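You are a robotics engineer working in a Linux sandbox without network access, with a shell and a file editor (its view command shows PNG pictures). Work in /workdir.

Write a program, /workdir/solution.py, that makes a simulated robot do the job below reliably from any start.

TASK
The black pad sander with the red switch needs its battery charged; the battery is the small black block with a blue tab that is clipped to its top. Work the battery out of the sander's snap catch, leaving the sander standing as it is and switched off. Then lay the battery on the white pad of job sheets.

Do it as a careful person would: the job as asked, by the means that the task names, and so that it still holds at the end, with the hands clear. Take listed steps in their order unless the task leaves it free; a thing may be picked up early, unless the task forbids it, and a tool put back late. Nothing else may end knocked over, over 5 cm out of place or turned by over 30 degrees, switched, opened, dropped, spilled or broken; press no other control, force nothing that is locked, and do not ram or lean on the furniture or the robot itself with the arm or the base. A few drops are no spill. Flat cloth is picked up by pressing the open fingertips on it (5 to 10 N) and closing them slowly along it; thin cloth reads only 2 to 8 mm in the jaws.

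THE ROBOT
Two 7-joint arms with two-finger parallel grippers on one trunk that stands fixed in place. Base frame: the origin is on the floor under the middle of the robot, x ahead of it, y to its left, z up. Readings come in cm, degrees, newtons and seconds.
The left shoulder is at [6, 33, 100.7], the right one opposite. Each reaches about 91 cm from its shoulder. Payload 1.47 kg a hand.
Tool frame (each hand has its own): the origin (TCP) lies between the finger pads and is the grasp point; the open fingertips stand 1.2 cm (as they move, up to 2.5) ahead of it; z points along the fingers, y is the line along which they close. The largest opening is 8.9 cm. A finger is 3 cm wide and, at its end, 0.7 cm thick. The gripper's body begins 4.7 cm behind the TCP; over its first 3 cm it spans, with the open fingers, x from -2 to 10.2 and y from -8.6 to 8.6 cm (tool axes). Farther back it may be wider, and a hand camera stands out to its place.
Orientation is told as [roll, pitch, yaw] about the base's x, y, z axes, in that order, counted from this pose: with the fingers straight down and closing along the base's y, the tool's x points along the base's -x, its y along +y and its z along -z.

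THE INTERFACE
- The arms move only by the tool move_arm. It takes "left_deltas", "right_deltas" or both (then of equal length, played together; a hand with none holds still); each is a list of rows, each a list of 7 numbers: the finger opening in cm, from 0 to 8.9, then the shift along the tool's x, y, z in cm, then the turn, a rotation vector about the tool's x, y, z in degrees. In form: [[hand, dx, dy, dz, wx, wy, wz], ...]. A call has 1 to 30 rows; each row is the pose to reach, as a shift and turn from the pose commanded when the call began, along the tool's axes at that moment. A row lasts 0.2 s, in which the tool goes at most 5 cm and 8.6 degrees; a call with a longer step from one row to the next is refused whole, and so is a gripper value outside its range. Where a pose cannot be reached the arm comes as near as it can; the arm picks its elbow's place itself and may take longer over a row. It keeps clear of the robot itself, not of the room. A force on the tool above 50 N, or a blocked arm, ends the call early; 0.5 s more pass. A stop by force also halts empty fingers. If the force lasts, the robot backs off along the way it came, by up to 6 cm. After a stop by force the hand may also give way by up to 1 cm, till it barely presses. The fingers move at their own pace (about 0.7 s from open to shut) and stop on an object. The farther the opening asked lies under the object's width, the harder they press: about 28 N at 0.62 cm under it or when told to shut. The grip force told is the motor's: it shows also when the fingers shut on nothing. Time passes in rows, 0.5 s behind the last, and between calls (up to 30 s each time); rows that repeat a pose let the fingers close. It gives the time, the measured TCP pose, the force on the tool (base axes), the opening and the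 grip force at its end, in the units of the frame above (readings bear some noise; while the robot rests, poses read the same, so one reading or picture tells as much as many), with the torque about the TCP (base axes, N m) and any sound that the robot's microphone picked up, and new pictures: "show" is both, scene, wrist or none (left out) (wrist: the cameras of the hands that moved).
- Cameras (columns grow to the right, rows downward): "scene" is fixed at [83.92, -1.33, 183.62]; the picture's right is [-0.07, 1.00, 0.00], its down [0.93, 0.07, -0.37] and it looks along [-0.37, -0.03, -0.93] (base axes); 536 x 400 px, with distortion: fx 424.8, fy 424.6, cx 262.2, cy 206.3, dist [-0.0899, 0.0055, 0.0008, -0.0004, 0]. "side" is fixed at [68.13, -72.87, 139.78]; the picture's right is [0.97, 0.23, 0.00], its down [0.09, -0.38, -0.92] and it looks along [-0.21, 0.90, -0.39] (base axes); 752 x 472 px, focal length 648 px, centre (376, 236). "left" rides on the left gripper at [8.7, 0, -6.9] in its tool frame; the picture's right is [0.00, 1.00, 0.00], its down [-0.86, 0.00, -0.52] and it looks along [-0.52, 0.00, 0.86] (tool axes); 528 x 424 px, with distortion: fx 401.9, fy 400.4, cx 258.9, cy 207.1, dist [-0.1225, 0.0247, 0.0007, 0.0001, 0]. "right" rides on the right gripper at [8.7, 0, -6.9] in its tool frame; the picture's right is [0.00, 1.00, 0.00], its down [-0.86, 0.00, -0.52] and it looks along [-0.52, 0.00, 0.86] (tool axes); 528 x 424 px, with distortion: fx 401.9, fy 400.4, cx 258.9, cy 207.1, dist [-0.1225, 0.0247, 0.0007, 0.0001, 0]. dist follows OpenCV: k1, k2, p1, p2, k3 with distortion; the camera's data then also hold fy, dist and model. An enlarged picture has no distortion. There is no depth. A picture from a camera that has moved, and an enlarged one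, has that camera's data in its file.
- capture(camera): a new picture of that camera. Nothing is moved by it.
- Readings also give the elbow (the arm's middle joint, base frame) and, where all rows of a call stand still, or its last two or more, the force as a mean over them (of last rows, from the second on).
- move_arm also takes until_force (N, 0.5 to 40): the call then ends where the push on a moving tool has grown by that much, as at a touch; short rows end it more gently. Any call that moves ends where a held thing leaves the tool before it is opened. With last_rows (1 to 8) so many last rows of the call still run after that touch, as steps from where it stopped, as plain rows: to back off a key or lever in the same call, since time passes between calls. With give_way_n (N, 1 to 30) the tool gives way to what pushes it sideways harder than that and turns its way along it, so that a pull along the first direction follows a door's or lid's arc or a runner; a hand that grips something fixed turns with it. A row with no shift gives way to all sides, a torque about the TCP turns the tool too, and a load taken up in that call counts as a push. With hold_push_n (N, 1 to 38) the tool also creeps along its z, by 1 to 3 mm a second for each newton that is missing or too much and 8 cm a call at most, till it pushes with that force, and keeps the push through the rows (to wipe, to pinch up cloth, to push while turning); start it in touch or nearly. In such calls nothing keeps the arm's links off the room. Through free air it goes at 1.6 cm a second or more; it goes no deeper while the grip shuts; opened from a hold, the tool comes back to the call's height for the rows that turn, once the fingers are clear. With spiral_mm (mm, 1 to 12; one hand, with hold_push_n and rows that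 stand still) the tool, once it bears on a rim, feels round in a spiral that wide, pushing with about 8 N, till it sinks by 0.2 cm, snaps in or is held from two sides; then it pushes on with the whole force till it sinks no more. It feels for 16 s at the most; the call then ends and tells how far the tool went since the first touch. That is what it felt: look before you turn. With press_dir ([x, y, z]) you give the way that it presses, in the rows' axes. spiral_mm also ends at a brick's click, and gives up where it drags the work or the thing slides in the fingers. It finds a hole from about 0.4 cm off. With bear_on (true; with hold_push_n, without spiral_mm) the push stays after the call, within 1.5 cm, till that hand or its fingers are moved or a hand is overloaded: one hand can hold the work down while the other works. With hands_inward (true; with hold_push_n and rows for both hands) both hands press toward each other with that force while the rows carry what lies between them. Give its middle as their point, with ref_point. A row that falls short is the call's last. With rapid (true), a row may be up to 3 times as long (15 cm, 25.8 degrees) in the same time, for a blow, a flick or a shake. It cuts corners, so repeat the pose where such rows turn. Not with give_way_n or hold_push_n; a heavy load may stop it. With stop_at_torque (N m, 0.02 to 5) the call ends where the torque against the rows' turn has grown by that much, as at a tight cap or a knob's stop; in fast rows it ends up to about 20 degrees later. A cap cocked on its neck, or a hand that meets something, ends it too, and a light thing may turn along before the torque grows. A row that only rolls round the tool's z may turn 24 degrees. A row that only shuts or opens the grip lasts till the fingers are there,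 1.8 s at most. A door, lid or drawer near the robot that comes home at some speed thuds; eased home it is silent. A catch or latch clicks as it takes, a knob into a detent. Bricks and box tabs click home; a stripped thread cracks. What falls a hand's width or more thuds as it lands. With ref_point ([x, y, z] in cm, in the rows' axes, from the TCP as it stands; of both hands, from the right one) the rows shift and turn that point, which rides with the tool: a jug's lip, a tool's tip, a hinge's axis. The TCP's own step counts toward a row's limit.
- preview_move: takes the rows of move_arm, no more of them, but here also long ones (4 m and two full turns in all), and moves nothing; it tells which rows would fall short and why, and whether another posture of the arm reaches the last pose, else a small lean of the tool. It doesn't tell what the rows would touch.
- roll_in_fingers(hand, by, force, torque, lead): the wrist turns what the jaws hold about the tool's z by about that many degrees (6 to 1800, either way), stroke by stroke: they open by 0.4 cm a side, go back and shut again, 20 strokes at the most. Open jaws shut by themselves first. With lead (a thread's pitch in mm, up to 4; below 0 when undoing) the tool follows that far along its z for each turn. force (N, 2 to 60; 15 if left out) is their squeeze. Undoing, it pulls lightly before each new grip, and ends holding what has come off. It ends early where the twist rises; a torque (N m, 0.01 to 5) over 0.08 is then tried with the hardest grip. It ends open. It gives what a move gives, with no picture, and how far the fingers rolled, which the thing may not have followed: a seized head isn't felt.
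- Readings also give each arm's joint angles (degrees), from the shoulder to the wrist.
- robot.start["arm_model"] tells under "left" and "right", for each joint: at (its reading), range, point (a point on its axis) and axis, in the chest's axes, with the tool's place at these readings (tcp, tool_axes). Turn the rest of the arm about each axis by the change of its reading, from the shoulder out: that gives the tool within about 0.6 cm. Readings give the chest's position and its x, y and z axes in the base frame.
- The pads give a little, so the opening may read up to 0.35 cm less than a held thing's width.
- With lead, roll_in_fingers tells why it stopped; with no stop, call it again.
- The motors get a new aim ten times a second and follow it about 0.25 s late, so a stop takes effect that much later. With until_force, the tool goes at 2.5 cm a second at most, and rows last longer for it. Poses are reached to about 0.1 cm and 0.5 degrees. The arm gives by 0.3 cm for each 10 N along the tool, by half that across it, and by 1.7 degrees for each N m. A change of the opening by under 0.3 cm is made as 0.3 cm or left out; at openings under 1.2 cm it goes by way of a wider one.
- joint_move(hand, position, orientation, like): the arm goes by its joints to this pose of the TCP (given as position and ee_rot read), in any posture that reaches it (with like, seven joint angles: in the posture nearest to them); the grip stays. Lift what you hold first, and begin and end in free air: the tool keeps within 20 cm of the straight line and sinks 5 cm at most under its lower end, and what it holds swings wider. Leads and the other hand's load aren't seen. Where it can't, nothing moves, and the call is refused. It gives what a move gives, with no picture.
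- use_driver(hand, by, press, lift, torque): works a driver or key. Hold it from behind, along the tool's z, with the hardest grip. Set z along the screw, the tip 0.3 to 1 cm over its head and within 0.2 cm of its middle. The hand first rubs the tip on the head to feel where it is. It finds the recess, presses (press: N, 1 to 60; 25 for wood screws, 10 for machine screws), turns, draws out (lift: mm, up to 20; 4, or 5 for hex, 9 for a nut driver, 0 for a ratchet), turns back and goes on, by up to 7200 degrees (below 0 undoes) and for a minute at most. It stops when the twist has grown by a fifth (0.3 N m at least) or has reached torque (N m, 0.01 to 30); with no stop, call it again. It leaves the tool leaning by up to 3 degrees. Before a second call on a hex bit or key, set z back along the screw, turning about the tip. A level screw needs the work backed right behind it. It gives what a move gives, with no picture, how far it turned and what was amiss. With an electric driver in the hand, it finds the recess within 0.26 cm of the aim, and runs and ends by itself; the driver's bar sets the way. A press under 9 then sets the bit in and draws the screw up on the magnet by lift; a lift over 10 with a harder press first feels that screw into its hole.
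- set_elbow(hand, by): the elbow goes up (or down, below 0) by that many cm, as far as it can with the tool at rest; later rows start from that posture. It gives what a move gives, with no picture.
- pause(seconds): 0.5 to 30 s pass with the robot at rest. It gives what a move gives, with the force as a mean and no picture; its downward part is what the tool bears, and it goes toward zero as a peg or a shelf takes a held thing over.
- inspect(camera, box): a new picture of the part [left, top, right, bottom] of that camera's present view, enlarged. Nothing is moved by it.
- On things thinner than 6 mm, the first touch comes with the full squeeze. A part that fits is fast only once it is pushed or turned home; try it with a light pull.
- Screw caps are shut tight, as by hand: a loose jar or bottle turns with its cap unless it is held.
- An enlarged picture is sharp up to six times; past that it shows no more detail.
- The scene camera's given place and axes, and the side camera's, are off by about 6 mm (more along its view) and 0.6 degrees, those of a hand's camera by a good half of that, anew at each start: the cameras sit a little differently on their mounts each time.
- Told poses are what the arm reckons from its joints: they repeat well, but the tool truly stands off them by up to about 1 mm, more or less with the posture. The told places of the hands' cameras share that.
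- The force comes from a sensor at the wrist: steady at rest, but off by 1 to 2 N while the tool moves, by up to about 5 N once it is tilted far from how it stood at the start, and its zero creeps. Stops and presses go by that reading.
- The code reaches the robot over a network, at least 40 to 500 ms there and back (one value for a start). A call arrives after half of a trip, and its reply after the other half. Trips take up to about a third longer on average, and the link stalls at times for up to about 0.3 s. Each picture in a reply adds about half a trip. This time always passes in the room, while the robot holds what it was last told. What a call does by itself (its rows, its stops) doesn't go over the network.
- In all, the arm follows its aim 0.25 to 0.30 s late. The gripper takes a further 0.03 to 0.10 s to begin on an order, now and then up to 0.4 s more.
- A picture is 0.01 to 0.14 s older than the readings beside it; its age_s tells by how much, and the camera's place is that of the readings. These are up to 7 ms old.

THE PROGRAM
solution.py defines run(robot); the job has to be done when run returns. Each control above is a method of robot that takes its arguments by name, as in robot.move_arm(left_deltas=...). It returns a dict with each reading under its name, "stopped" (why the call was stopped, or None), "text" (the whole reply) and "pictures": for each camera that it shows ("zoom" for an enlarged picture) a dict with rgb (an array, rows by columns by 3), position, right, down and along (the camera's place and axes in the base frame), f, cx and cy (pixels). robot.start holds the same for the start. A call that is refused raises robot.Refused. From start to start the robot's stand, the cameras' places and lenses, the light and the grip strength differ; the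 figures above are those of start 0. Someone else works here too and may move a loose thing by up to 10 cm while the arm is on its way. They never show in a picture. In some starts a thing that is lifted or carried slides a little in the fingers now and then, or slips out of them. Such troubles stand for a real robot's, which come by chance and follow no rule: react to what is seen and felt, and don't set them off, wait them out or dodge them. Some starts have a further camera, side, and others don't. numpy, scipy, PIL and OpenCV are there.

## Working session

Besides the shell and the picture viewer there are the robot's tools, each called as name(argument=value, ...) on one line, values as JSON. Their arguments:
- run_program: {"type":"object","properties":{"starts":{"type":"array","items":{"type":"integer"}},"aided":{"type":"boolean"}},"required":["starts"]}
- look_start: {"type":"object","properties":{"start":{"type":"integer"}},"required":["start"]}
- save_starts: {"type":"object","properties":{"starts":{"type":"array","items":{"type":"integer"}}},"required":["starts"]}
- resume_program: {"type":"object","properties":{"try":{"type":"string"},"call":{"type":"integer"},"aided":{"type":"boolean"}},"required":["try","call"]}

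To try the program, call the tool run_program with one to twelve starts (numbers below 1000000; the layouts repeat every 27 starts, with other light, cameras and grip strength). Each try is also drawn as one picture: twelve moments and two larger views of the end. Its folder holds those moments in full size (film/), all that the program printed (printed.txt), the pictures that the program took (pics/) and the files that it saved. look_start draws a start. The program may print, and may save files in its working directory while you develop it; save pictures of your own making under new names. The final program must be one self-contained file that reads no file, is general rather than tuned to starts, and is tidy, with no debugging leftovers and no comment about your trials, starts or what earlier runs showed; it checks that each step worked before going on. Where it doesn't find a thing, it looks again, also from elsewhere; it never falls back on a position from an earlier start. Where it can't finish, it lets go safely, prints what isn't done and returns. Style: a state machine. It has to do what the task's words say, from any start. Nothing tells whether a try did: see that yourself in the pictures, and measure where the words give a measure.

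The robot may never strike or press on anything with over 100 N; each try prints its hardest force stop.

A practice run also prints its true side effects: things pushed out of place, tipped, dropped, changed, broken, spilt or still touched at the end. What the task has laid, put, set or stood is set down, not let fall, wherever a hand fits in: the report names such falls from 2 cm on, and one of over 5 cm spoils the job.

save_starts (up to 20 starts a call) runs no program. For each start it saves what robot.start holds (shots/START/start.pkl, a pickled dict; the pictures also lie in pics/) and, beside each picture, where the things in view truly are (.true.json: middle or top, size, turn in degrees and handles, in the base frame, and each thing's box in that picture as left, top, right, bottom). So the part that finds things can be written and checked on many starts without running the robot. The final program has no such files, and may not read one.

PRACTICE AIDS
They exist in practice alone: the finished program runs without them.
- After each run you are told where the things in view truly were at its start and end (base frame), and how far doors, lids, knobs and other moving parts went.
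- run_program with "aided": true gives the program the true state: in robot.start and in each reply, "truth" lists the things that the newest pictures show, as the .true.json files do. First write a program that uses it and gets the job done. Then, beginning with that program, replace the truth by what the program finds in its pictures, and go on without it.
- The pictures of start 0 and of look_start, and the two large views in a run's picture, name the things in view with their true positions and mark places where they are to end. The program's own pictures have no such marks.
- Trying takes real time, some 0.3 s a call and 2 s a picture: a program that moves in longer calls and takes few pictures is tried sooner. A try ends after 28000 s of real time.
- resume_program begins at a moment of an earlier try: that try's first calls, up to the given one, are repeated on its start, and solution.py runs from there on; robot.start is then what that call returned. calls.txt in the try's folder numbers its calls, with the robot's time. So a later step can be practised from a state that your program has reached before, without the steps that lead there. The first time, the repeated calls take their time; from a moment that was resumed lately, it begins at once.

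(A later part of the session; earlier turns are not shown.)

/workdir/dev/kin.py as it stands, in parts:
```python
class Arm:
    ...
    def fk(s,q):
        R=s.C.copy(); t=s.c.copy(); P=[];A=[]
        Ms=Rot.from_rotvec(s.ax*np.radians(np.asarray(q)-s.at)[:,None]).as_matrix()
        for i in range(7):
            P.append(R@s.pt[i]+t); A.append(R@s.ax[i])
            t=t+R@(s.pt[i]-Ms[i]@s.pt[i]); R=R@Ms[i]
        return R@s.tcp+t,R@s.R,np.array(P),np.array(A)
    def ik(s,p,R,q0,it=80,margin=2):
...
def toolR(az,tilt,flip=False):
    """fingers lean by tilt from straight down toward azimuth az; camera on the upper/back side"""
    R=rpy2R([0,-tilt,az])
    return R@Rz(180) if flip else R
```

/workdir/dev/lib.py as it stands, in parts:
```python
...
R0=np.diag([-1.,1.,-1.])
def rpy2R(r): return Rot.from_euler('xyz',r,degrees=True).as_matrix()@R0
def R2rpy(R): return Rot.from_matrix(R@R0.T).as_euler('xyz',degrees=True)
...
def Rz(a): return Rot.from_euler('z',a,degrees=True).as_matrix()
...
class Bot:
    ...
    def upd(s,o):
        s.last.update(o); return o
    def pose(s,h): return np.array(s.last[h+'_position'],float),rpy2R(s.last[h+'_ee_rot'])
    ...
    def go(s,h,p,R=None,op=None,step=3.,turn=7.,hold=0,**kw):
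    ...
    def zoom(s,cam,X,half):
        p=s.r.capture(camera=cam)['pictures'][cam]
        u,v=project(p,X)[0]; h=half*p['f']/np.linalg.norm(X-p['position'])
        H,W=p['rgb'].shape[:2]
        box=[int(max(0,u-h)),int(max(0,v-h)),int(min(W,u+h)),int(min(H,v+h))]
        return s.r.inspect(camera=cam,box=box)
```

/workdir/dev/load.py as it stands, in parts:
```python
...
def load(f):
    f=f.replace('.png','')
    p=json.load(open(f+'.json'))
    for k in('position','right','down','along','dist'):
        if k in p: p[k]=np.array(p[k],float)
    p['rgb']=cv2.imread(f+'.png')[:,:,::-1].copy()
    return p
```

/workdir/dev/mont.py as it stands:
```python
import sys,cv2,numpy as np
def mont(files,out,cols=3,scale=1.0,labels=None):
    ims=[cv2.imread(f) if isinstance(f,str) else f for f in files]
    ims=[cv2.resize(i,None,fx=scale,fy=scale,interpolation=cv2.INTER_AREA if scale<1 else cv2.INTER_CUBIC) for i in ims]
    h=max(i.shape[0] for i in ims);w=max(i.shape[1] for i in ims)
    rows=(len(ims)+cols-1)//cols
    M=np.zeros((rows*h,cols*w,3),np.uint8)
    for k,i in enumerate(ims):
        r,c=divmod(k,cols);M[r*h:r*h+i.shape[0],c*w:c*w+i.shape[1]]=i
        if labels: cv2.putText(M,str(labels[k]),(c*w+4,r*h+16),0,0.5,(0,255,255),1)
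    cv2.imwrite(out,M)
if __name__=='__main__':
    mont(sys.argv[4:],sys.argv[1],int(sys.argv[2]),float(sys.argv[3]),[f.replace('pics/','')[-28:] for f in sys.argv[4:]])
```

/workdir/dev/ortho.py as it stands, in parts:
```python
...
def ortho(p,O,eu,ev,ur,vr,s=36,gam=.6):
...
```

View /workdir/dev/m1.png

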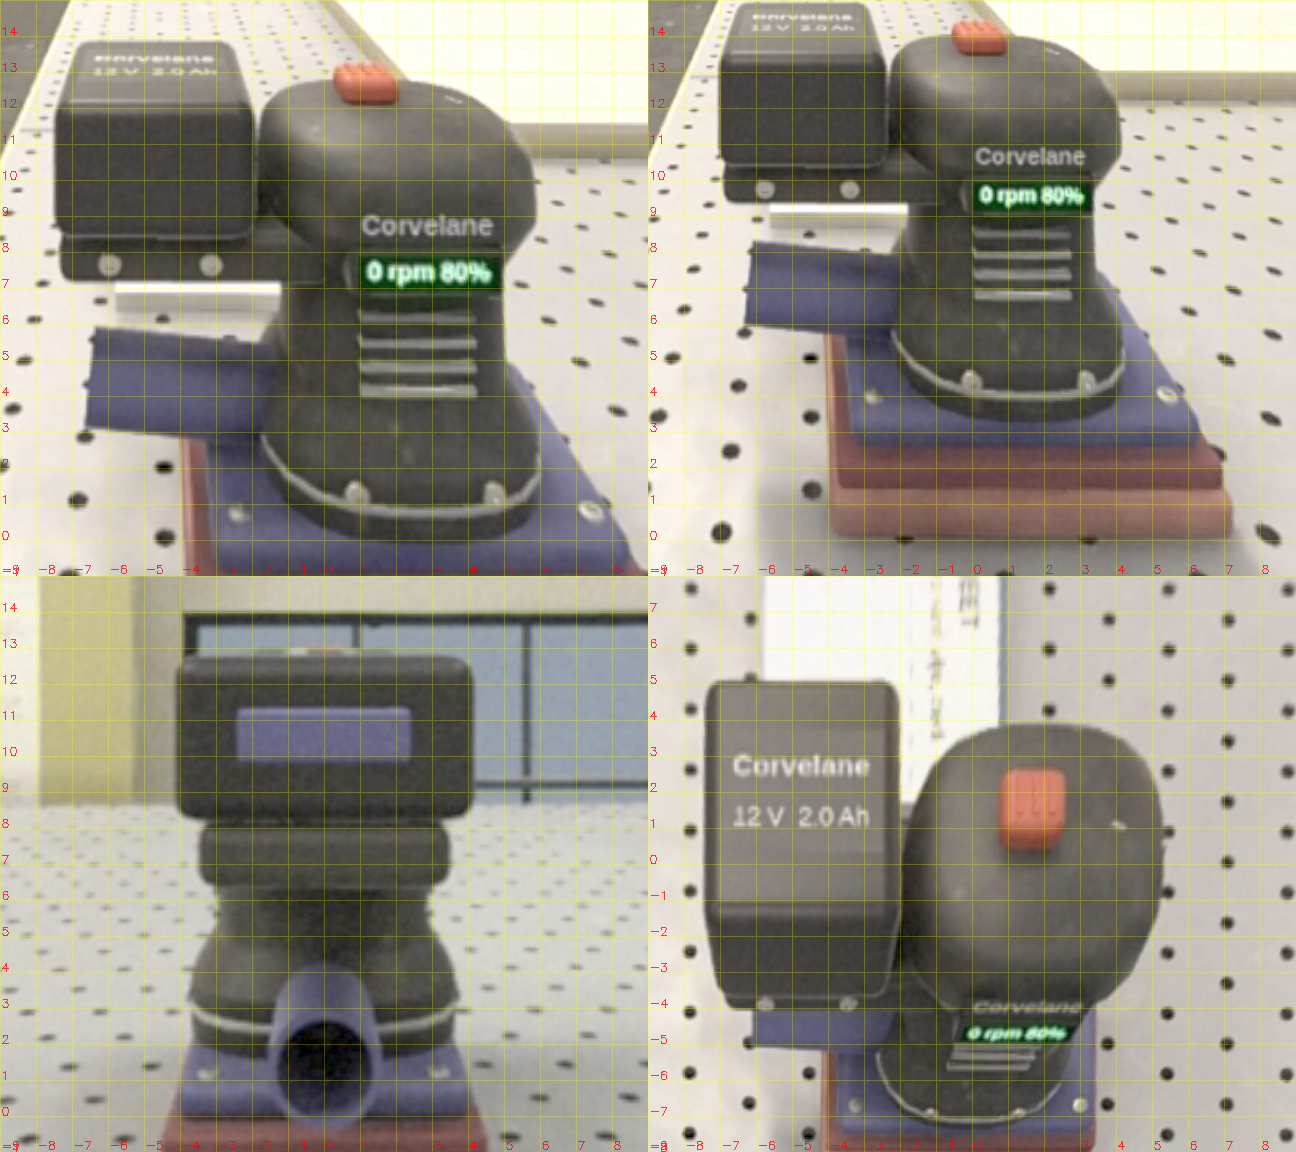

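```bash
cd /workdir; cat > dev/t_ik.py <<'E'
exec(open('dev/lib.py').read()); exec(open('dev/kin.py').read())
np.set_printoptions(precision=1,suppress=True,linewidth=160)
s=pickle.load(open('shots/0/start.pkl','rb'))
A={h:Arm(s,h) for h in('left','right')}
print(A['left'].fk([154.2, -39.2, -106.8, 98.4, -52.7, 34.2, -159.9])[0], '62.4 -5.84 103.74')
print(A['right'].fk([111.6, -72.8, -55.8, 120.1, -68.0, 71.4, -162.4])[0], '53.38 -15.4  112.39')
def best(h,p,R):
    out=[]
    for j7 in(0,120,240):
        q0=A[h].at.copy(); q0[6]+=j7
        q,e=A[h].ik(p,R,q0); out.append((round(e,1),j7,q))
    out.sort(key=lambda t:t[:2]); return out[0]
for O in([66,-9.5,92],[62.5,-5.9,92],[59,-9.5,92]):
    H=np.array(O)+Rz(-45)@[1.6,0,10.3]
    print(O)
    for az,t in[(135,0),(135,15),(135,30),(110,15),(110,30),(110,50),(110,70),(90,30),(90,60),(45,30),(45,60)]:
        print(az,t,[best('right',H,toolR(az,t,f)) for f in(0,1)])
E
python3 dev/t_ik.py
```

```text
[ 62.4  -5.8 103.8] 62.4 -5.84 103.74
[ 53.4 -15.4 112.4] 53.38 -15.4  112.39
[66, -9.5, 92]
135 0 [(0.0, 120, array([ 39. ,  46.6, -42.6,  47.9,  29.5,  93.7,  53.7])), (0.0, 0, array([  39.8,   47.2,  -44.9,   47.8,   31.3,   94.1, -126.9]))]
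135 15 [(np.float64(0.7), 120, array([ 13.6,  58.5,   5.9,  18.8,   8.8, 108.4,  64.5])), (np.float64(0.7), 0, array([  13.7,   58.5,    5.4,   18.8,    9.1,  108.4, -115.6]))]
135 30 [(np.float64(2.5), 120, array([  2.1,  54.2,  25.5,  33.4,   6.5, 104.6,  66.9])), (np.float64(2.5), 0, array([   7.4,   65.4,   23.6,   10.9,    6.3,  114.4, -111.9]))]
110 15 [(0.0, 120, array([ 33.6,  48.2, -45.7,  46.7,  46.8,  98.9,  73.9])), (0.0, 0, array([  33.9,   48.4,  -46.3,   46.7,   47.3,   99. , -106.3]))]
110 30 [(0.0, 120, array([ 27.9,  50.8, -47.2,  45.9,  62.9, 104.8,  70.6])), (0.0, 0, array([  27.9,   50.6,  -46.9,   46.1,   62.7,  104.7, -109.4]))]
110 50 [(0.0, 120, array([ 20.3,  54.7, -44.7,  46.2,  80.6, 111.9,  68.6])), (0.0, 0, array([  20.4,   54.7,  -45. ,   46.3,   80.7,  112. , -111.4]))]
110 70 [(0.0, 120, array([ 13.5,  59.1, -37.7,  47.5,  94. , 117.5,  68.1])), (0.0, 0, array([  14.4,   59.7,  -40.4,   47.6,   96.3,  118.5, -111.9]))]
90 30 [(0.0, 120, array([ 41.6,  39.9, -52.2,  69.7,  60.4,  88.1,  81.4])), (0.0, 0, array([ 41. ,  39.3, -50.8,  69.8,  59.5,  87.6, -98.3]))]
90 60 [(0.0, 120, array([ 36.4,  41.2, -52.7,  81.3,  88.9,  97.1,  66.5])), (0.0, 0, array([  35.8,   40.7,  -51.5,   81.3,   88.2,   96.5, -113.5]))]
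45 30 [(0.0, 0, array([ 135.5,  -60.4,  -86.4,   94.4,  -63.7,   61.1, -173. ])), (0.0, 0, array([ 55.4,  21.3, -45.7,  96.6,  41.4,  47.7, -52.8]))]
45 60 [(0.0, 0, array([ 125.8,  -45.4, -105.6,  116. ,  -58.3,    1.4, -173. ])), (0.0, 0, array([  66.2,   17.1,  -55. ,  112.7,   98.1,   35.3, -103.5]))]
[62.5, -5.9, 92]
135 0 [(0.0, 120, array([ 46.8,  39.6, -40.5,  59.4,  24.5,  88.6,  57.8])), (0.0, 0, array([  48.4,   40.6,  -44.1,   59.2,   26.9,   89.2, -123.3]))]
135 15 [(0.0, 120, array([ 34.9,  49.6, -42.6,  41.4,  43.7, 105.3,  55.5])), (0.0, 0, array([  35.3,   49.9,  -43.9,   41.5,   44.6,  105.6, -124.8]))]
135 30 [(np.float64(0.7), 120, array([ 10.4,  60.4,  16.8,  19.2,  13.8, 112.5,  69.8])), (np.float64(0.7), 0, array([  10.5,   60.4,   16. ,   19.3,   14.4,  112.5, -110.3]))]
110 15 [(0.0, 120, array([ 43.5,  40.3, -44.8,  60.7,  41.6,  92.2,  75.6])), (0.0, 0, array([  44.2,   40.8,  -46.4,   60.6,   42.7,   92.7, -104.8]))]
110 30 [(0.0, 120, array([ 39.5,  42.5, -48.4,  61.8,  58.4,  98.3,  69.6])), (0.0, 0, array([  39.5,   42.5,  -48.3,   61.9,   58.3,   98.2, -110.4]))]
110 50 [(0.0, 120, array([ 32.8,  46.2, -48.2,  63.7,  77. , 107.2,  64.6])), (0.0, 0, array([  32.6,   46. ,  -47.8,   63.8,   76.7,  107. , -115.4]))]
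110 70 [(0.0, 120, array([ 25.6,  50.4, -43. ,  65.8,  91.9, 115.3,  62. ])), (0.0, 0, array([  26.1,   50.7,  -44.2,   65.8,   92.8,  115.8, -118. ]))]
90 30 [(0.0, 120, array([ 49.8,  32.5, -50.4,  79.8,  55.4,  81. ,  83.8])), (0.0, 0, array([ 49.5,  32.3, -50. ,  79.9,  55.1,  80.8, -96.1]))]
90 60 [(0.0, 120, array([ 45.9,  34.6, -54.2,  91.3,  86.7,  91.2,  65.3])), (0.0, 0, array([  45.1,   34. ,  -52.8,   91.3,   85.9,   90.5, -114.6]))]
45 30 [(0.0, 0, array([ 134.9,  -45.1,  -94.1,  101.6,  -49.6,   49.2, -173. ])), (0.0, 0, array([ 57.4,  14.6, -39.6, 103.2,  32.6,  41.5, -44.2]))]
45 60 [(0.0, 0, array([ 129.9,  -32.7, -110. ,  123. ,  -47.6,   -7.9, -173. ])), (0.0, 0, array([  71.7,   11.1,  -51.8,  116.9,   99.6,   25.9, -105.4]))]
[59, -9.5, 92]
135 0 [(0.0, 120, array([ 51.9,  26.7, -40. ,  78.5,  17. ,  80.9,  57.3])), (0.0, 0, array([  56. ,   28.5,  -46.4,   78.3,   20.4,   81.7, -124.7]))]
135 15 [(0.0, 120, array([ 45.1,  35.9, -45.9,  66.7,  36.3,  96.7,  49.1])), (0.0, 0, array([  46.8,   37.1,  -49.3,   66.5,   38.4,   97.7, -131.8]))]
135 30 [(0.0, 120, array([ 33.9,  45.6, -47. ,  53.3,  53.2, 112.9,  47.8])), (0.0, 0, array([  34.6,   46. ,  -48.6,   53.3,   54.3,  113.4, -132.6]))]
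110 15 [(0.0, 120, array([ 49. ,  28.4, -45. ,  78.3,  34.4,  85.5,  72.8])), (0.0, 0, array([  51.4,   29.8,  -49.1,   78.1,   36.7,   86.5, -108.4]))]
110 30 [(0.0, 120, array([ 45.7,  32.6, -50.9,  77.7,  52.2,  94.1,  64.5])), (0.0, 0, array([  46.6,   33.2,  -52.4,   77.7,   53.1,   94.6, -115.9]))]
110 50 [(0.0, 120, array([ 38.4,  38.7, -53. ,  77.6,  72.1, 107.1,  57.8])), (0.0, 0, array([  38.4,   38.7,  -52.9,   77.7,   72.1,  107.1, -122.2]))]
110 70 [(0.0, 120, array([ 30.3,  44.6, -49.4,  78.4,  88.1, 118.9,  55.1])), (0.0, 0, array([  30.4,   44.7,  -49.5,   78.5,   88.2,  118.9, -124.9]))]
90 30 [(0.0, 120, array([ 52.8,  21.8, -50.1,  92.5,  48.2,  76. ,  81.7])), (0.0, 0, array([ 54.4,  22.5, -52.3,  92.5,  49.3,  76.7, -98.8]))]
90 60 [(0.0, 120, array([ 49.6,  27.7, -58.4, 100.9,  81.8,  91.3,  61.1])), (0.0, 0, array([  49.5,   27.6,  -58.2,  100.9,   81.7,   91.2, -118.9]))]
45 30 [(0.0, 0, array([ 121.2,  -45. ,  -85.1,  111.9,  -49.6,   48.2, -173. ])), (0.0, 0, array([ 54.2,   3.6, -35.6, 114.4,  24.5,  37.6, -42. ]))]
45 60 [(0.0, 0, array([ 113.3,  -33.1,  -98.3,  131.9,  -51.2,   -8.2, -173. ])), (0.0, 0, array([  83.1,   -2. ,  -61.7,  125.7,   95.9,   19.4, -110.1]))]
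```

```bash
cd /workdir; cat > dev/e3.py <<'E'
def run(robot):
    b=Bot(robot)
    T={t['name']:t for t in robot.start['truth']}
    B=np.array(T['sander battery']['centre']); yaw=T['sander battery']['yaw']
    ex=Rz(yaw)@[1,0,0]; ez=np.array([0,0,1.])
    H=B+6.5*ex-1.2*ez; RH=toolR(yaw+180,8)
    o=b.upd(robot.joint_move(hand='right',position=list(H-8*RH[:,2]),orientation=list(R2rpy(RH)),like=[52,27,-40,78,17,81,57])); print(o['text'])
    b.go('right',H,RH,step=1.5,show='both')
    o=b.go('right',H,RH,op=0,hold=4); print(o['text'])
    R=toolR(yaw,55); G=B-0.5*ex+0.2*ez
    b.go('left',G-12*R[:,2],R)
    b.go('left',G,R,step=1.5)
    o=b.go('left',G,R,op=0,hold=4); print(o['text'])
    b.zoom('side',B,18)
    def probe(d,n,st):
        for k in list(range(1,n+1)):
            dd=R.T@d*st
            rows=[[0,*(dd*j/4),0,0,0] for j in (1,2,3,4,4,4)]
            o=b.upd(robot.move_arm(left_deltas=[list(map(float,r)) for r in rows]))
            F=np.array(o['left_force']); S=Rz(yaw).T
            print(k,np.round(S@(o['left_position']-G),2),'F',np.round(S@F,1),'T',np.round(S@o['left_ft_torque'],2),o['left_gripper_width'],o['left_grasp_force'],'R',np.round(S@o['right_force'],1),np.round(S@o['right_ft_torque'],2),o['stopped'],[l for l in o['text'].split('\n') if ':' not in l or 'sound' in l])
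            if k%4==0:
                o=b.zoom('side',B,12); print(o['truth'][:2])
    probe(ez,16,0.2)
E
cat dev/lib.py dev/kin.py dev/e3.py > solution.py
```

```text
(no output)
```

run_program(starts=[2], aided=true)

```text
start 2: the program ran to its end; ended at 47 s after 32 calls; force stops 0; side effects: sander is still touched; sander/battery is still touched; picture: runs/005_start2/film.png
truly, at the start (base frame, cm): pad sander middle [59.0, -9.5, 98.1], turned -45.0 degrees; sander battery middle [55.6, -6.1, 103.4], turned -45.0 degrees; pad of job sheets middle [70.7, 4.3, 92.4], turned -135.0 degrees; sander switch middle [59.7, -10.2, 104.6], slid to 0.0 (shut 0.0, open 1.0)
truly, at the end (base frame, cm): pad sander middle [59.0, -9.4, 98.1], turned -45.0 degrees; sander battery middle [55.6, -6.2, 106.5], turned -45.0 degrees; pad of job sheets middle [70.7, 4.3, 92.4], turned -135.0 degrees; sander switch middle [59.7, -10.1, 104.6], slid to 0.01 (shut 0.0, open 1.0)
truly, parts that move: sander switch slides from 0 (shut) to 10 (open) mm: 0 at the start, 0 to 0.1 on the way, 0.1 at the end
entre': [58.9, -9.4, 98.3], 'size': [14.4, 8.0, 12.3], 'yaw': -45.0, 'tilt': 1, 'foot_top_z': [92.0, 104.6]}, {'name': 'sander battery', 'centre': [55.6, -6.1, 103.7], 'size': [5.0, 6.2, 3.4], 'yaw': -45.0, 'tilt': 1, 'foot_top_z': [101.9, 105.4]}]
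5 [-0.08 -0.    0.94] F [ 0.1  0.1 -1.7] T [-0.    0.04 -0.04] 6.22 27.3 R [-0.1 -1.1  2. ] [ 0.16 -0.1  -0.05] None []
6 [-0.06 -0.04  1.07] F [-0.1  0.1 -2. ] T [-0.01 -0.01 -0.04] 6.22 28.3 R [0.8 1.6 0.8] [-0.13 -0.08  0.05] None []
7 [-0.08  0.03  1.29] F [-0.   0.1 -2.1] T [-0.01 -0.01 -0.05] 6.22 27.4 R [ 0.1 -0.4  2.8] [-0.33 -0.11  0.02] None []
8 [-0.07 -0.01  1.5 ] F [-0.1  0.1 -2.1] T [-0.01 -0.02 -0.05] 6.22 28.0 R [0.7 1.4 1. ] [-0.12 -0.09  0.04] None []
[{'name': 'pad sander', 'centre': [59.0, -9.4, 98.2], 'size': [14.4, 8.0, 12.3], 'yaw': -45.0, 'tilt': 0, 'foot_top_z': [92.0, 104.3]}, {'name': 'sander battery', 'centre': [55.6, -6.1, 104.9], 'size': [5.0, 6.2, 3.4], 'yaw': -45.0, 'tilt': 0, 'foot_top_z': [103.2, 106.6]}]
9 [-0.08  0.01  1.66] F [ 0.1 -0.1 -2. ] T [ 0.01  0.01 -0.03] 6.22 27.8 R [ 0.4 -0.6  1.9] [ 0.16 -0.01  0.  ] None []
10 [-0.09  0.01  1.87] F [ 0.1 -0.1 -2.1] T [ 0.01  0.01 -0.02] 6.22 28.0 R [0.6 1.3 0.9] [-0.13 -0.11  0.03] None []
11 [-0.07  0.05  2.06] F [ 0.1  0.1 -2.3] T [-0.01 -0.02 -0.06] 6.22 27.6 R [-0.1 -0.2  2.7] [-0.37 -0.13  0.07] None []
12 [-0.09 -0.03  2.27] F [ 0.1  0.2 -2.2] T [-0.01 -0.01 -0.07] 6.22 27.9 R [0.8 1.3 0.9] [-0.11 -0.04  0.  ] None []
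[{'name': 'pad sander', 'centre': [59.0, -9.4, 98.1], 'size': [14.4, 8.0, 12.3], 'yaw': -45.0, 'tilt': 0, 'foot_top_z': [92.0, 104.3]}, {'name': 'sander battery', 'centre': [55.6, -6.1, 105.7], 'size': [5.0, 6.2, 3.4], 'yaw': -45.0, 'tilt': 0, 'foot_top_z': [104.0, 107.4]}]
13 [0.01 0.02 2.47] F [-0.1  0.1 -2.1] T [ 0.   -0.01 -0.05] 6.22 27.4 R [ 0.1 -0.1  2.6] [-0.36 -0.11  0.04] None []
14 [-0.02 -0.01  2.64] F [ 0.   0.  -2.1] T [-0.01 -0.01 -0.04] 6.22 28.2 R [ 0.3 -0.8  1.8] [ 0.18 -0.04 -0.04] None []
15 [-0.03  0.02  2.86] F [-0.   0.1 -2.1] T [-0.01 -0.01 -0.05] 6.22 27.8 R [0.6 1.2 0.8] [-0.1  -0.07 -0.03] None []
16 [-0.03 -0.01  3.04] F [ 0.1  0.1 -2.2] T [ 0.   -0.01 -0.05] 6.22 28.1 R [0.6 0.2 1.6] [ 0.04  0.02 -0.03] None []
[{'name': 'pad sander', 'centre': [59.0, -9.4, 98.1], 'size': [14.4, 8.0, 12.3], 'yaw': -45.0, 'tilt': 0, 'foot_top_z': [92.0, 104.3]}, {'name': 'sander battery', 'centre': [55.6, -6.2, 106.5], 'size': [5.0, 6.2, 3.4], 'yaw': -45.0, 'tilt': 0, 'foot_top_z': [104.8, 108.2]}]
```

```bash
cd /workdir/runs/005_start2; grep -v '^\[{' printed.txt | head -110 | cut -c1-220; cd pics;  python3 /workdir/dev/mont.py /workdir/dev/m1.png 2 1 $(ls *zoom.png | sed -n '1p;2p;5p') $(ls *right.png | sed -n 2p)
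```

```text
time_s: 4.7
left_position: [31.1, 7.65, 128.22]
left_ee_rot: [-0.1, 0.0, 0.0]
left_force: [0.0, 0.1, -0.1]
left_ft_torque: [-0.02, 0.0, 0.0]
left_gripper_width: 8.88
left_grasp_force: 0.1
left_joint angles: [34.8, -8.3, 8.6, 71.3, 1.4, 116.9, -136.0]
left_elbow: [6.31, 31.78, 130.39]
right_position: [61.06, -11.53, 110.15]
right_ee_rot: [-0.1, -8.1, 134.9]
right_force: [-0.1, 0.1, -0.2]
right_ft_torque: [-0.01, -0.02, 0.0]
right_gripper_width: 8.88
right_grasp_force: 0.0
right_joint angles: [25.2, 32.8, -13.5, 49.7, 14.6, 102.2, 61.2]
right_elbow: [24.8, -25.51, 122.59]
chest position: [-0.0, 0.01, 100.69]
chest axes: [[1.0, 0.0, 0.0], [0.0, 1.0, 0.0], [0.0, 0.0, 1.0]]
right go [ 60.2 -10.7 102.2] [  0.  -8. 135.] -> [ 60.12 -10.65 102.28] [-0.1, -8.1, 135.1] F [0.2, 0.0, 0.4] w 8.88 stop None J [29.0, 25.9, -13.3, 73.5, 13.0, 85.1, 60.1]
right go [ 60.2 -10.7 102.2] [  0.  -8. 135.] -> [ 60.2  -10.8  102.12] [0.0, -7.6, 135.1] F [-2.4, -1.8, 0.6] w 7.25 stop None J [29.2, 25.9, -13.4, 73.7, 12.5, 84.8, 60.2]
time_s: 8.5
left_position: [31.09, 7.65, 128.22]
left_ee_rot: [-0.1, 0.0, 0.0]
left_force: [0.0, 0.1, -0.1]
left_mean force: [0.08, 0.05, -0.11]
left_ft_torque: [-0.01, 0.0, 0.0]
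left_gripper_width: 8.88
left_grasp_force: 0.1
left_joint angles: [34.8, -8.3, 8.6, 71.3, 1.4, 116.9, -136.0]
left_elbow: [6.31, 31.78, 130.39]
right_position: [60.2, -10.8, 102.12]
right_ee_rot: [0.0, -7.6, 135.1]
right_force: [-2.4, -1.8, 0.6]
right_mean force: [-1.86, -1.25, 0.61]
right_ft_torque: [0.04, -0.03, 0.05]
right_gripper_width: 7.25
right_grasp_force: 27.4
right_joint angles: [29.2, 25.9, -13.4, 73.7, 12.5, 84.8, 60.2]
right_elbow: [21.8, -25.6, 124.82]
right joints allow a turn about the tool's z of: [120.0, -250.0]
chest position: [-0.01, 0.01, 100.69]
chest axes: [[1.0, 0.0, 0.0001], [0.0, 1.0, 0.0001], [-0.0001, -0.0001, 1.0]]
left go [ 48.3    1.2  110.48] [ -0. -55. -45.] -> [ 48.38   1.17 110.46] [0.3, -55.0, -45.1] F [0.5, 0.2, 0.1] w 8.88 stop None J [71.2, -23.1, -36.2, 140.3, -20.9, 4.7, -174.6]
left go [ 55.25  -5.75 103.6 ] [ -0. -55. -45.] -> [ 55.21  -5.76 103.67] [0.1, -55.0, -45.4] F [0.2, 0.0, 0.0] w 8.88 stop None J [155.2, -11.7, -120.6, 126.3, -28.9, -6.8, -166.1]
left go [ 55.25  -5.75 103.6 ] [ -0. -55. -45.] -> [ 55.26  -5.63 103.59] [0.1, -55.1, -44.8] F [0.9, 2.0, 2.9] w 6.22 stop None J [156.9, -11.1, -122.6, 126.5, -28.6, -7.2, -165.6]
time_s: 15.0
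left_position: [55.26, -5.63, 103.59]
left_ee_rot: [0.1, -55.1, -44.8]
left_force: [0.9, 2.0, 2.9]
left_mean force: [0.77, 1.86, 2.08]
left_ft_torque: [0.05, 0.11, -0.06]
left_gripper_width: 6.22
left_grasp_force: 27.6
left_joint angles: [156.9, -11.1, -122.6, 126.5, -28.6, -7.2, -165.6]
left_elbow: [15.49, 32.19, 128.9]
right_position: [60.21, -10.82, 102.12]
right_ee_rot: [0.1, -7.6, 135.2]
right_force: [-0.5, -2.0, 0.0]
right_mean force: [-0.66, -1.76, 0.57]
right_ft_torque: [0.15, -0.14, 0.05]
right_gripper_width: 7.25
right_grasp_force: 27.9
right_joint angles: [29.2, 26.0, -13.4, 73.7, 12.5, 84.8, 60.1]
right_elbow: [21.8, -25.6, 124.82]
left joints allow a turn about the tool's z of: [50.0, -360.0]
chest position: [-0.01, 0.01, 100.69]
chest axes: [[1.0, 0.0, 0.0001], [0.0, 1.0, 0.0], [-0.0001, 0.0, 1.0]]
1 [-0.15  0.1  -0.01] F [ 0.4  2.4 -3.4] T [ 0.18 -0.12  0.02] 6.22 27.7 R [-0.7 -2.5  0.5] [-0.21 -0.14  0.16] None []
2 [-0.09  0.08  0.06] F [-0.1  2.8 -7.1] T [0.16 0.11 0.12] 6.22 27.7 R [-0.2 -2.8  1.1] [-0.2  -0.    0.08] None []
3 [-0.13  0.06  0.1 ] F [ 0.6  2.6 -9.4] T [0.22 0.3  0.01] 6.22 27.7 R [-0.4 -2.1  2.9] [-0.25 -0.06  0.17] None []
4 [-0.09  0.03  0.23] F [  0.1   2.6 -12.7] T [0.12 0.45 0.  ] 6.22 28.1 R [ 0.1 -2.7  3.6] [-0.07  0.2   0.16] None []
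5 [-0.08 -0.    0.94] F [ 0.1  0.1 -1.7] T [-0.    0.04 -0.04] 6.22 27.3 R [-0.1 -1.1  2. ] [ 0.16 -0.1  -0.05] None []
6 [-0.06 -0.04  1.07] F [-0.1  0.1 -2. ] T [-0.01 -0.01 -0.04] 6.22 28.3 R [0.8 1.6 0.8] [-0.13 -0.08  0.05] None []
7 [-0.08  0.03  1.29] F [-0.   0.1 -2.1] T [-0.01 -0.01 -0.05] 6.22 27.4 R [ 0.1 -0.4  2.8] [-0.33 -0.11  0.02] None []
8 [-0.07 -0.01  1.5 ] F [-0.1  0.1 -2.1] T [-0.01 -0.02 -0.05] 6.22 28.0 R [0.7 1.4 1. ] [-0.12 -0.09  0.04] None []
9 [-0.08  0.01  1.66] F [ 0.1 -0.1 -2. ] T [ 0.01  0.01 -0.03] 6.22 27.8 R [ 0.4 -0.6  1.9] [ 0.16 -0.01  0.  ] None []
10 [-0.09  0.01  1.87] F [ 0.1 -0.1 -2.1] T [ 0.01  0.01 -0.02] 6.22 28.0 R [0.6 1.3 0.9] [-0.13 -0.11  0.03] None []
11 [-0.07  0.05  2.06] F [ 0.1  0.1 -2.3] T [-0.01 -0.02 -0.06] 6.22 27.6 R [-0.1 -0.2  2.7] [-0.37 -0.13  0.07] None []
12 [-0.09 -0.03  2.27] F [ 0.1  0.2 -2.2] T [-0.01 -0.01 -0.07] 6.22 27.9 R [0.8 1.3 0.9] [-0.11 -0.04  0.  ] None []
13 [0.01 0.02 2.47] F [-0.1  0.1 -2.1] T [ 0.   -0.01 -0.05] 6.22 27.4 R [ 0.1 -0.1  2.6] [-0.36 -0.11  0.04] None []
14 [-0.02 -0.01  2.64] F [ 0.   0.  -2.1] T [-0.01 -0.01 -0.04] 6.22 28.2 R [ 0.3 -0.8  1.8] [ 0.18 -0.04 -0.04] None []
15 [-0.03  0.02  2.86] F [-0.   0.1 -2.1] T [-0.01 -0.01 -0.05] 6.22 27.8 R [0.6 1.2 0.8] [-0.1  -0.07 -0.03] None []
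16 [-0.03 -0.01  3.04] F [ 0.1  0.1 -2.2] T [ 0.   -0.01 -0.05] 6.22 28.1 R [0.6 0.2 1.6] [ 0.04  0.02 -0.03] None []
```

View /workdir/dev/m1.png

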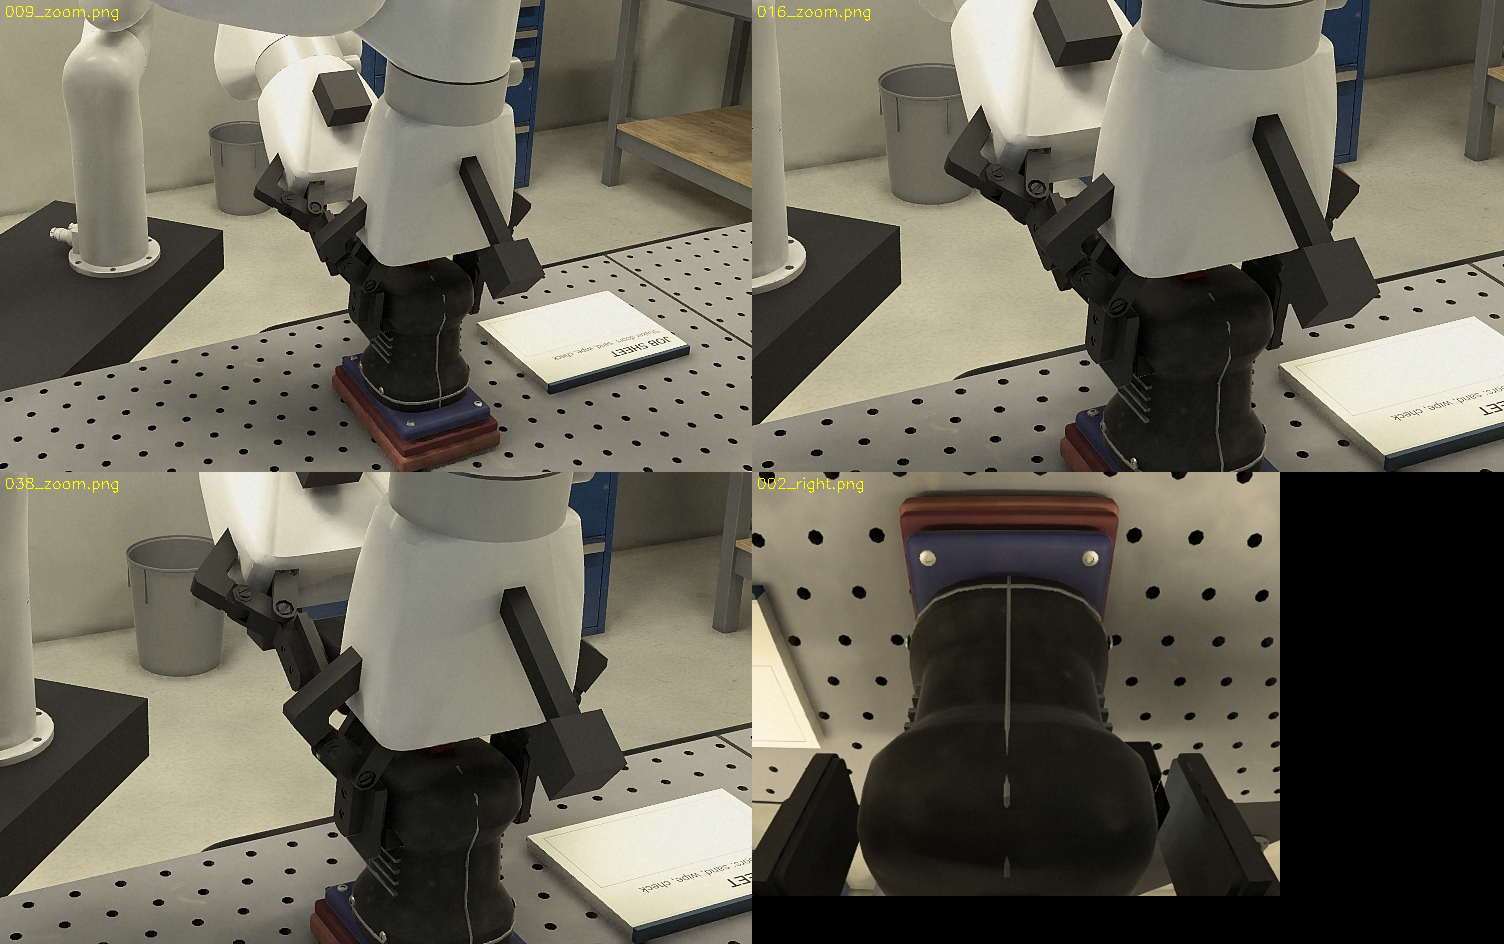

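```bash
cd /workdir; cat > dev/e4.py <<'E'
def run(robot):
    b=Bot(robot)
    poses=[]
    b.go('left',[35,35,125],R0)
    for yaw,op in((13,8.9),(-77,8.9),(-77,6.2),(-77,0)):
        b.go('right',[52,-5,108],rpy2R([0,0,yaw]),op=op,hold=4)
        p,R=b.pose('right')
        o=b.zoom('side',p-14*R[:,2],17)
        poses.append((p,R,o['pictures']['zoom']))
    pickle.dump(poses,open('poses.pkl','wb'))
    o=robot.preview_move(right_deltas=[[0,0,0,-5,0,0,0],[0,-60,0,0,0,0,0]]); print(o)
    o=robot.preview_move(right_deltas=[[0,0,0,-5,0,0,0]]); print(o)
    o=robot.pause(seconds=0.5); print(o)
    print([a for a in dir(robot) if not a.startswith('_')])
E
cat dev/lib.py dev/kin.py dev/e4.py > solution.py
```

```text
(no output)
```

run_program(starts=[0], aided=true)

```text
start 0: the program ran to its end; ended at 18 s after 16 calls; force stops 0; side effects: none; picture: runs/006_start0/film.png
truly, at the start (base frame, cm): pad sander middle [66.0, -9.5, 98.1], turned -45.0 degrees; sander battery middle [62.7, -6.1, 103.4], turned -45.0 degrees; pad of job sheets middle [77.8, 4.3, 92.4], turned -135.0 degrees; sander switch middle [66.8, -10.2, 104.6], slid to 0.0 (shut 0.0, open 1.0)
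truly, at the end (base frame, cm): pad sander middle [66.0, -9.5, 98.1], turned -45.0 degrees; sander battery middle [62.7, -6.1, 103.4], turned -45.0 degrees; pad of job sheets middle [77.8, 4.3, 92.4], turned -135.0 degrees; sander switch middle [66.8, -10.2, 104.6], slid to 0.0 (shut 0.0, open 1.0)
truly, parts that move: sander switch slides from 0 (shut) to 10 (open) mm: 0 at the start, 0 to 0 on the way, 0 at the end
: 0, 'foot_top_z': [92.0, 92.8]}, {'name': 'sander switch', 'centre': [66.8, -10.2, 104.6], 'handles': [[66.8, -10.2, 105.0]], 'moves': 'slides', 'axis': [0.71, -0.71, 0.0], 'now': 0.0, 'shut_open': [0.0, 1.0]}], 'pictures': {}}
{'stopped': None, 'text': 'time_s: 17.9\nleft_position: [34.99, 34.97, 124.94]\nleft_ee_rot: [0.0, 0.0, 0.0]\nleft_force: [0.2, 0.3, 0.1]\nleft_mean force: [-0.11, 0.13, 0.23]\nleft_ft_torque: [-0.05, 0.02, -0.01]\nleft_gripper_width: 8.88\nleft_grasp_force: 0.1\nleft_joint angles: [72.9, -39.7, -35.8, 90.2, -25.8, 121.0, -150.1]\nleft_elbow: [4.39, 48.62, 125.99]\nright_position: [51.98, -5.03, 107.91]\nright_ee_rot: [0.0, 0.0, -77.1]\nright_force: [0.1, -0.2, -0.1]\nright_mean force: [0.17, -0.08, -0.25]\nright_ft_torque: [0.02, 0.02, 0.01]\nright_gripper_width: 0.0\nright_grasp_force: 22.2\nright_joint angles: [74.9, 18.6, -54.1, 82.9, 15.0, 86.0, -81.6]\nright_elbow: [13.29, -22.2, 127.5]\nchest position: [-0.01, 0.01, 100.71]\nchest axes: [[1.0, 0.0, 0.0], [0.0, 1.0, 0.0], [0.0, 0.0, 1.0]]', 'time_s': 17.9, 'left_position': [34.99, 34.97, 124.94], 'left_ee_rot': [0.0, 0.0, 0.0], 'left_force': [0.2, 0.3, 0.1], 'left_mean force': [-0.11, 0.13, 0.23], 'left_ft_torque': [-0.05, 0.02, -0.01], 'left_gripper_width': 8.88, 'left_grasp_force': 0.1, 'left_joint angles': [72.9, -39.7, -35.8, 90.2, -25.8, 121.0, -150.1], 'left_elbow':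 [4.39, 48.62, 125.99], 'right_position': [51.98, -5.03, 107.91], 'right_ee_rot': [0.0, 0.0, -77.1], 'right_force': [0.1, -0.2, -0.1], 'right_mean force': [0.17, -0.08, -0.25], 'right_ft_torque': [0.02, 0.02, 0.01], 'right_gripper_width': 0.0, 'right_grasp_force': 22.2, 'right_joint angles': [74.9, 18.6, -54.1, 82.9, 15.0, 86.0, -81.6], 'right_elbow': [13.29, -22.2, 127.5], 'chest position': [-0.01, 0.01, 100.71], 'chest axes': [[1.0, 0.0, 0.0], [0.0, 1.0, 0.0], [0.0, 0.0, 1.0]], 'truth': [{'name': 'pad sander', 'centre': [66.0, -9.5, 98.1], 'size': [14.4, 8.0, 12.3], 'yaw': -45.0, 'tilt': 0, 'foot_top_z': [92.0, 104.3]}, {'name': 'sander battery', 'centre': [62.7, -6.1, 103.4], 'size': [5.0, 6.2, 3.4], 'yaw': -45.0, 'tilt': 0, 'foot_top_z': [101.7, 105.1]}, {'name': 'pad of job sheets', 'centre': [77.8, 4.3, 92.4], 'size': [14.0, 10.0, 0.8], 'yaw': -135.0, 'tilt': 0, 'foot_top_z': [92.0, 92.8]}, {'name': 'sander switch', 'centre': [66.8, -10.2, 104.6], 'handles': [[66.8, -10.2, 105.0]], 'moves': 'slides', 'axis': [0.71, -0.71, 0.0], 'now': 0.0, 'shut_open': [0.0, 1.0]}], 'pictures': {}}
['Refused', 'start']
```

```bash
cd /workdir; cut -c1-600 runs/006_start0/printed.txt | head -7; python3 - <<'E'
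import sys; sys.path.insert(0,'dev')
from ortho import *
P=pickle.load(open('runs/006_start0/poses.pkl','rb'))
ims=[]
for k,(p,R,pic) in enumerate(P):
    ims.append(ortho(pic,p,R[:,0] if k==0 else R[:,1],-R[:,2],(-12,13),(-4,28),s=22,gam=.7))
mont(ims,'dev/m1.png',3,1)
E
```

```text
left go [ 35  35 125] [0. 0. 0.] -> [ 34.97  34.99 124.95] [-0.2, 0.0, 0.0] F [0.0, 0.0, 0.2] w 8.88 stop None J [72.9, -39.8, -35.8, 90.2, -25.8, 121.0, -150.1]
right go [ 52  -5 108] [ 0.  0. 13.] -> [ 52.03  -5.   107.99] [0.0, 0.0, 13.1] F [-0.4, 0.0, 0.0] w 8.88 stop None J [65.0, 15.6, -40.7, 82.7, 10.1, 85.4, -168.5]
right go [ 52  -5 108] [  0.   0. -77.] -> [ 51.97  -4.96 108.02] [0.0, 0.0, -77.1] F [0.0, -0.1, -0.3] w 8.88 stop None J [74.9, 18.8, -54.1, 82.6, 15.1, 86.3, -81.6]
right go [ 52  -5 108] [  0.   0. -77.] -> [ 51.97  -5.05 108.03] [0.0, 0.0, -77.1] F [0.1, 0.2, -0.1] w 6.19 stop None J [74.9, 18.6, -54.1, 82.7, 15.0, 86.2, -81.7]
right go [ 52  -5 108] [  0.   0. -77.] -> [ 51.98  -5.03 107.92] [0.0, 0.0, -77.1] F [0.1, -0.2, -0.2] w 0.0 stop None J [74.9, 18.6, -54.1, 82.9, 15.0, 86.0, -81.6]
{'stopped': None, 'text': 'right hand would fall short: row 2 (row 2: the arm is stretched; short by 4.7 cm and 0.0 degrees; no clear posture reaches the last pose from here; it does with the tool turned by [7.0, -29.0, 0.0] degrees about the base axes)', 'right hand would fall short': 'row 2 (row 2: the arm is stretched; short by 4.7 cm and 0.0 degrees; no clear posture reaches the last pose from here; it does with the tool turned by [7.0, -29.0, 0.0] degrees about the base axes)', 'truth': [{'name': 'pad sander', 'centre': [66.0, -9.5, 98.1], 'size': [14.4, 8.0, 12.3], 'yaw': -45.0, 'tilt': 
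{'stopped': None, 'text': 'every row is in reach', 'every row is in reach': '', 'truth': [{'name': 'pad sander', 'centre': [66.0, -9.5, 98.1], 'size': [14.4, 8.0, 12.3], 'yaw': -45.0, 'tilt': 0, 'foot_top_z': [92.0, 104.3]}, {'name': 'sander battery', 'centre': [62.7, -6.1, 103.4], 'size': [5.0, 6.2, 3.4], 'yaw': -45.0, 'tilt': 0, 'foot_top_z': [101.7, 105.1]}, {'name': 'pad of job sheets', 'centre': [77.8, 4.3, 92.4], 'size': [14.0, 10.0, 0.8], 'yaw': -135.0, 'tilt': 0, 'foot_top_z': [92.0, 92.8]}, {'name': 'sander switch', 'centre': [66.8, -10.2, 104.6], 'handles': [[66.8, -10.2, 105.0]], 'm
```

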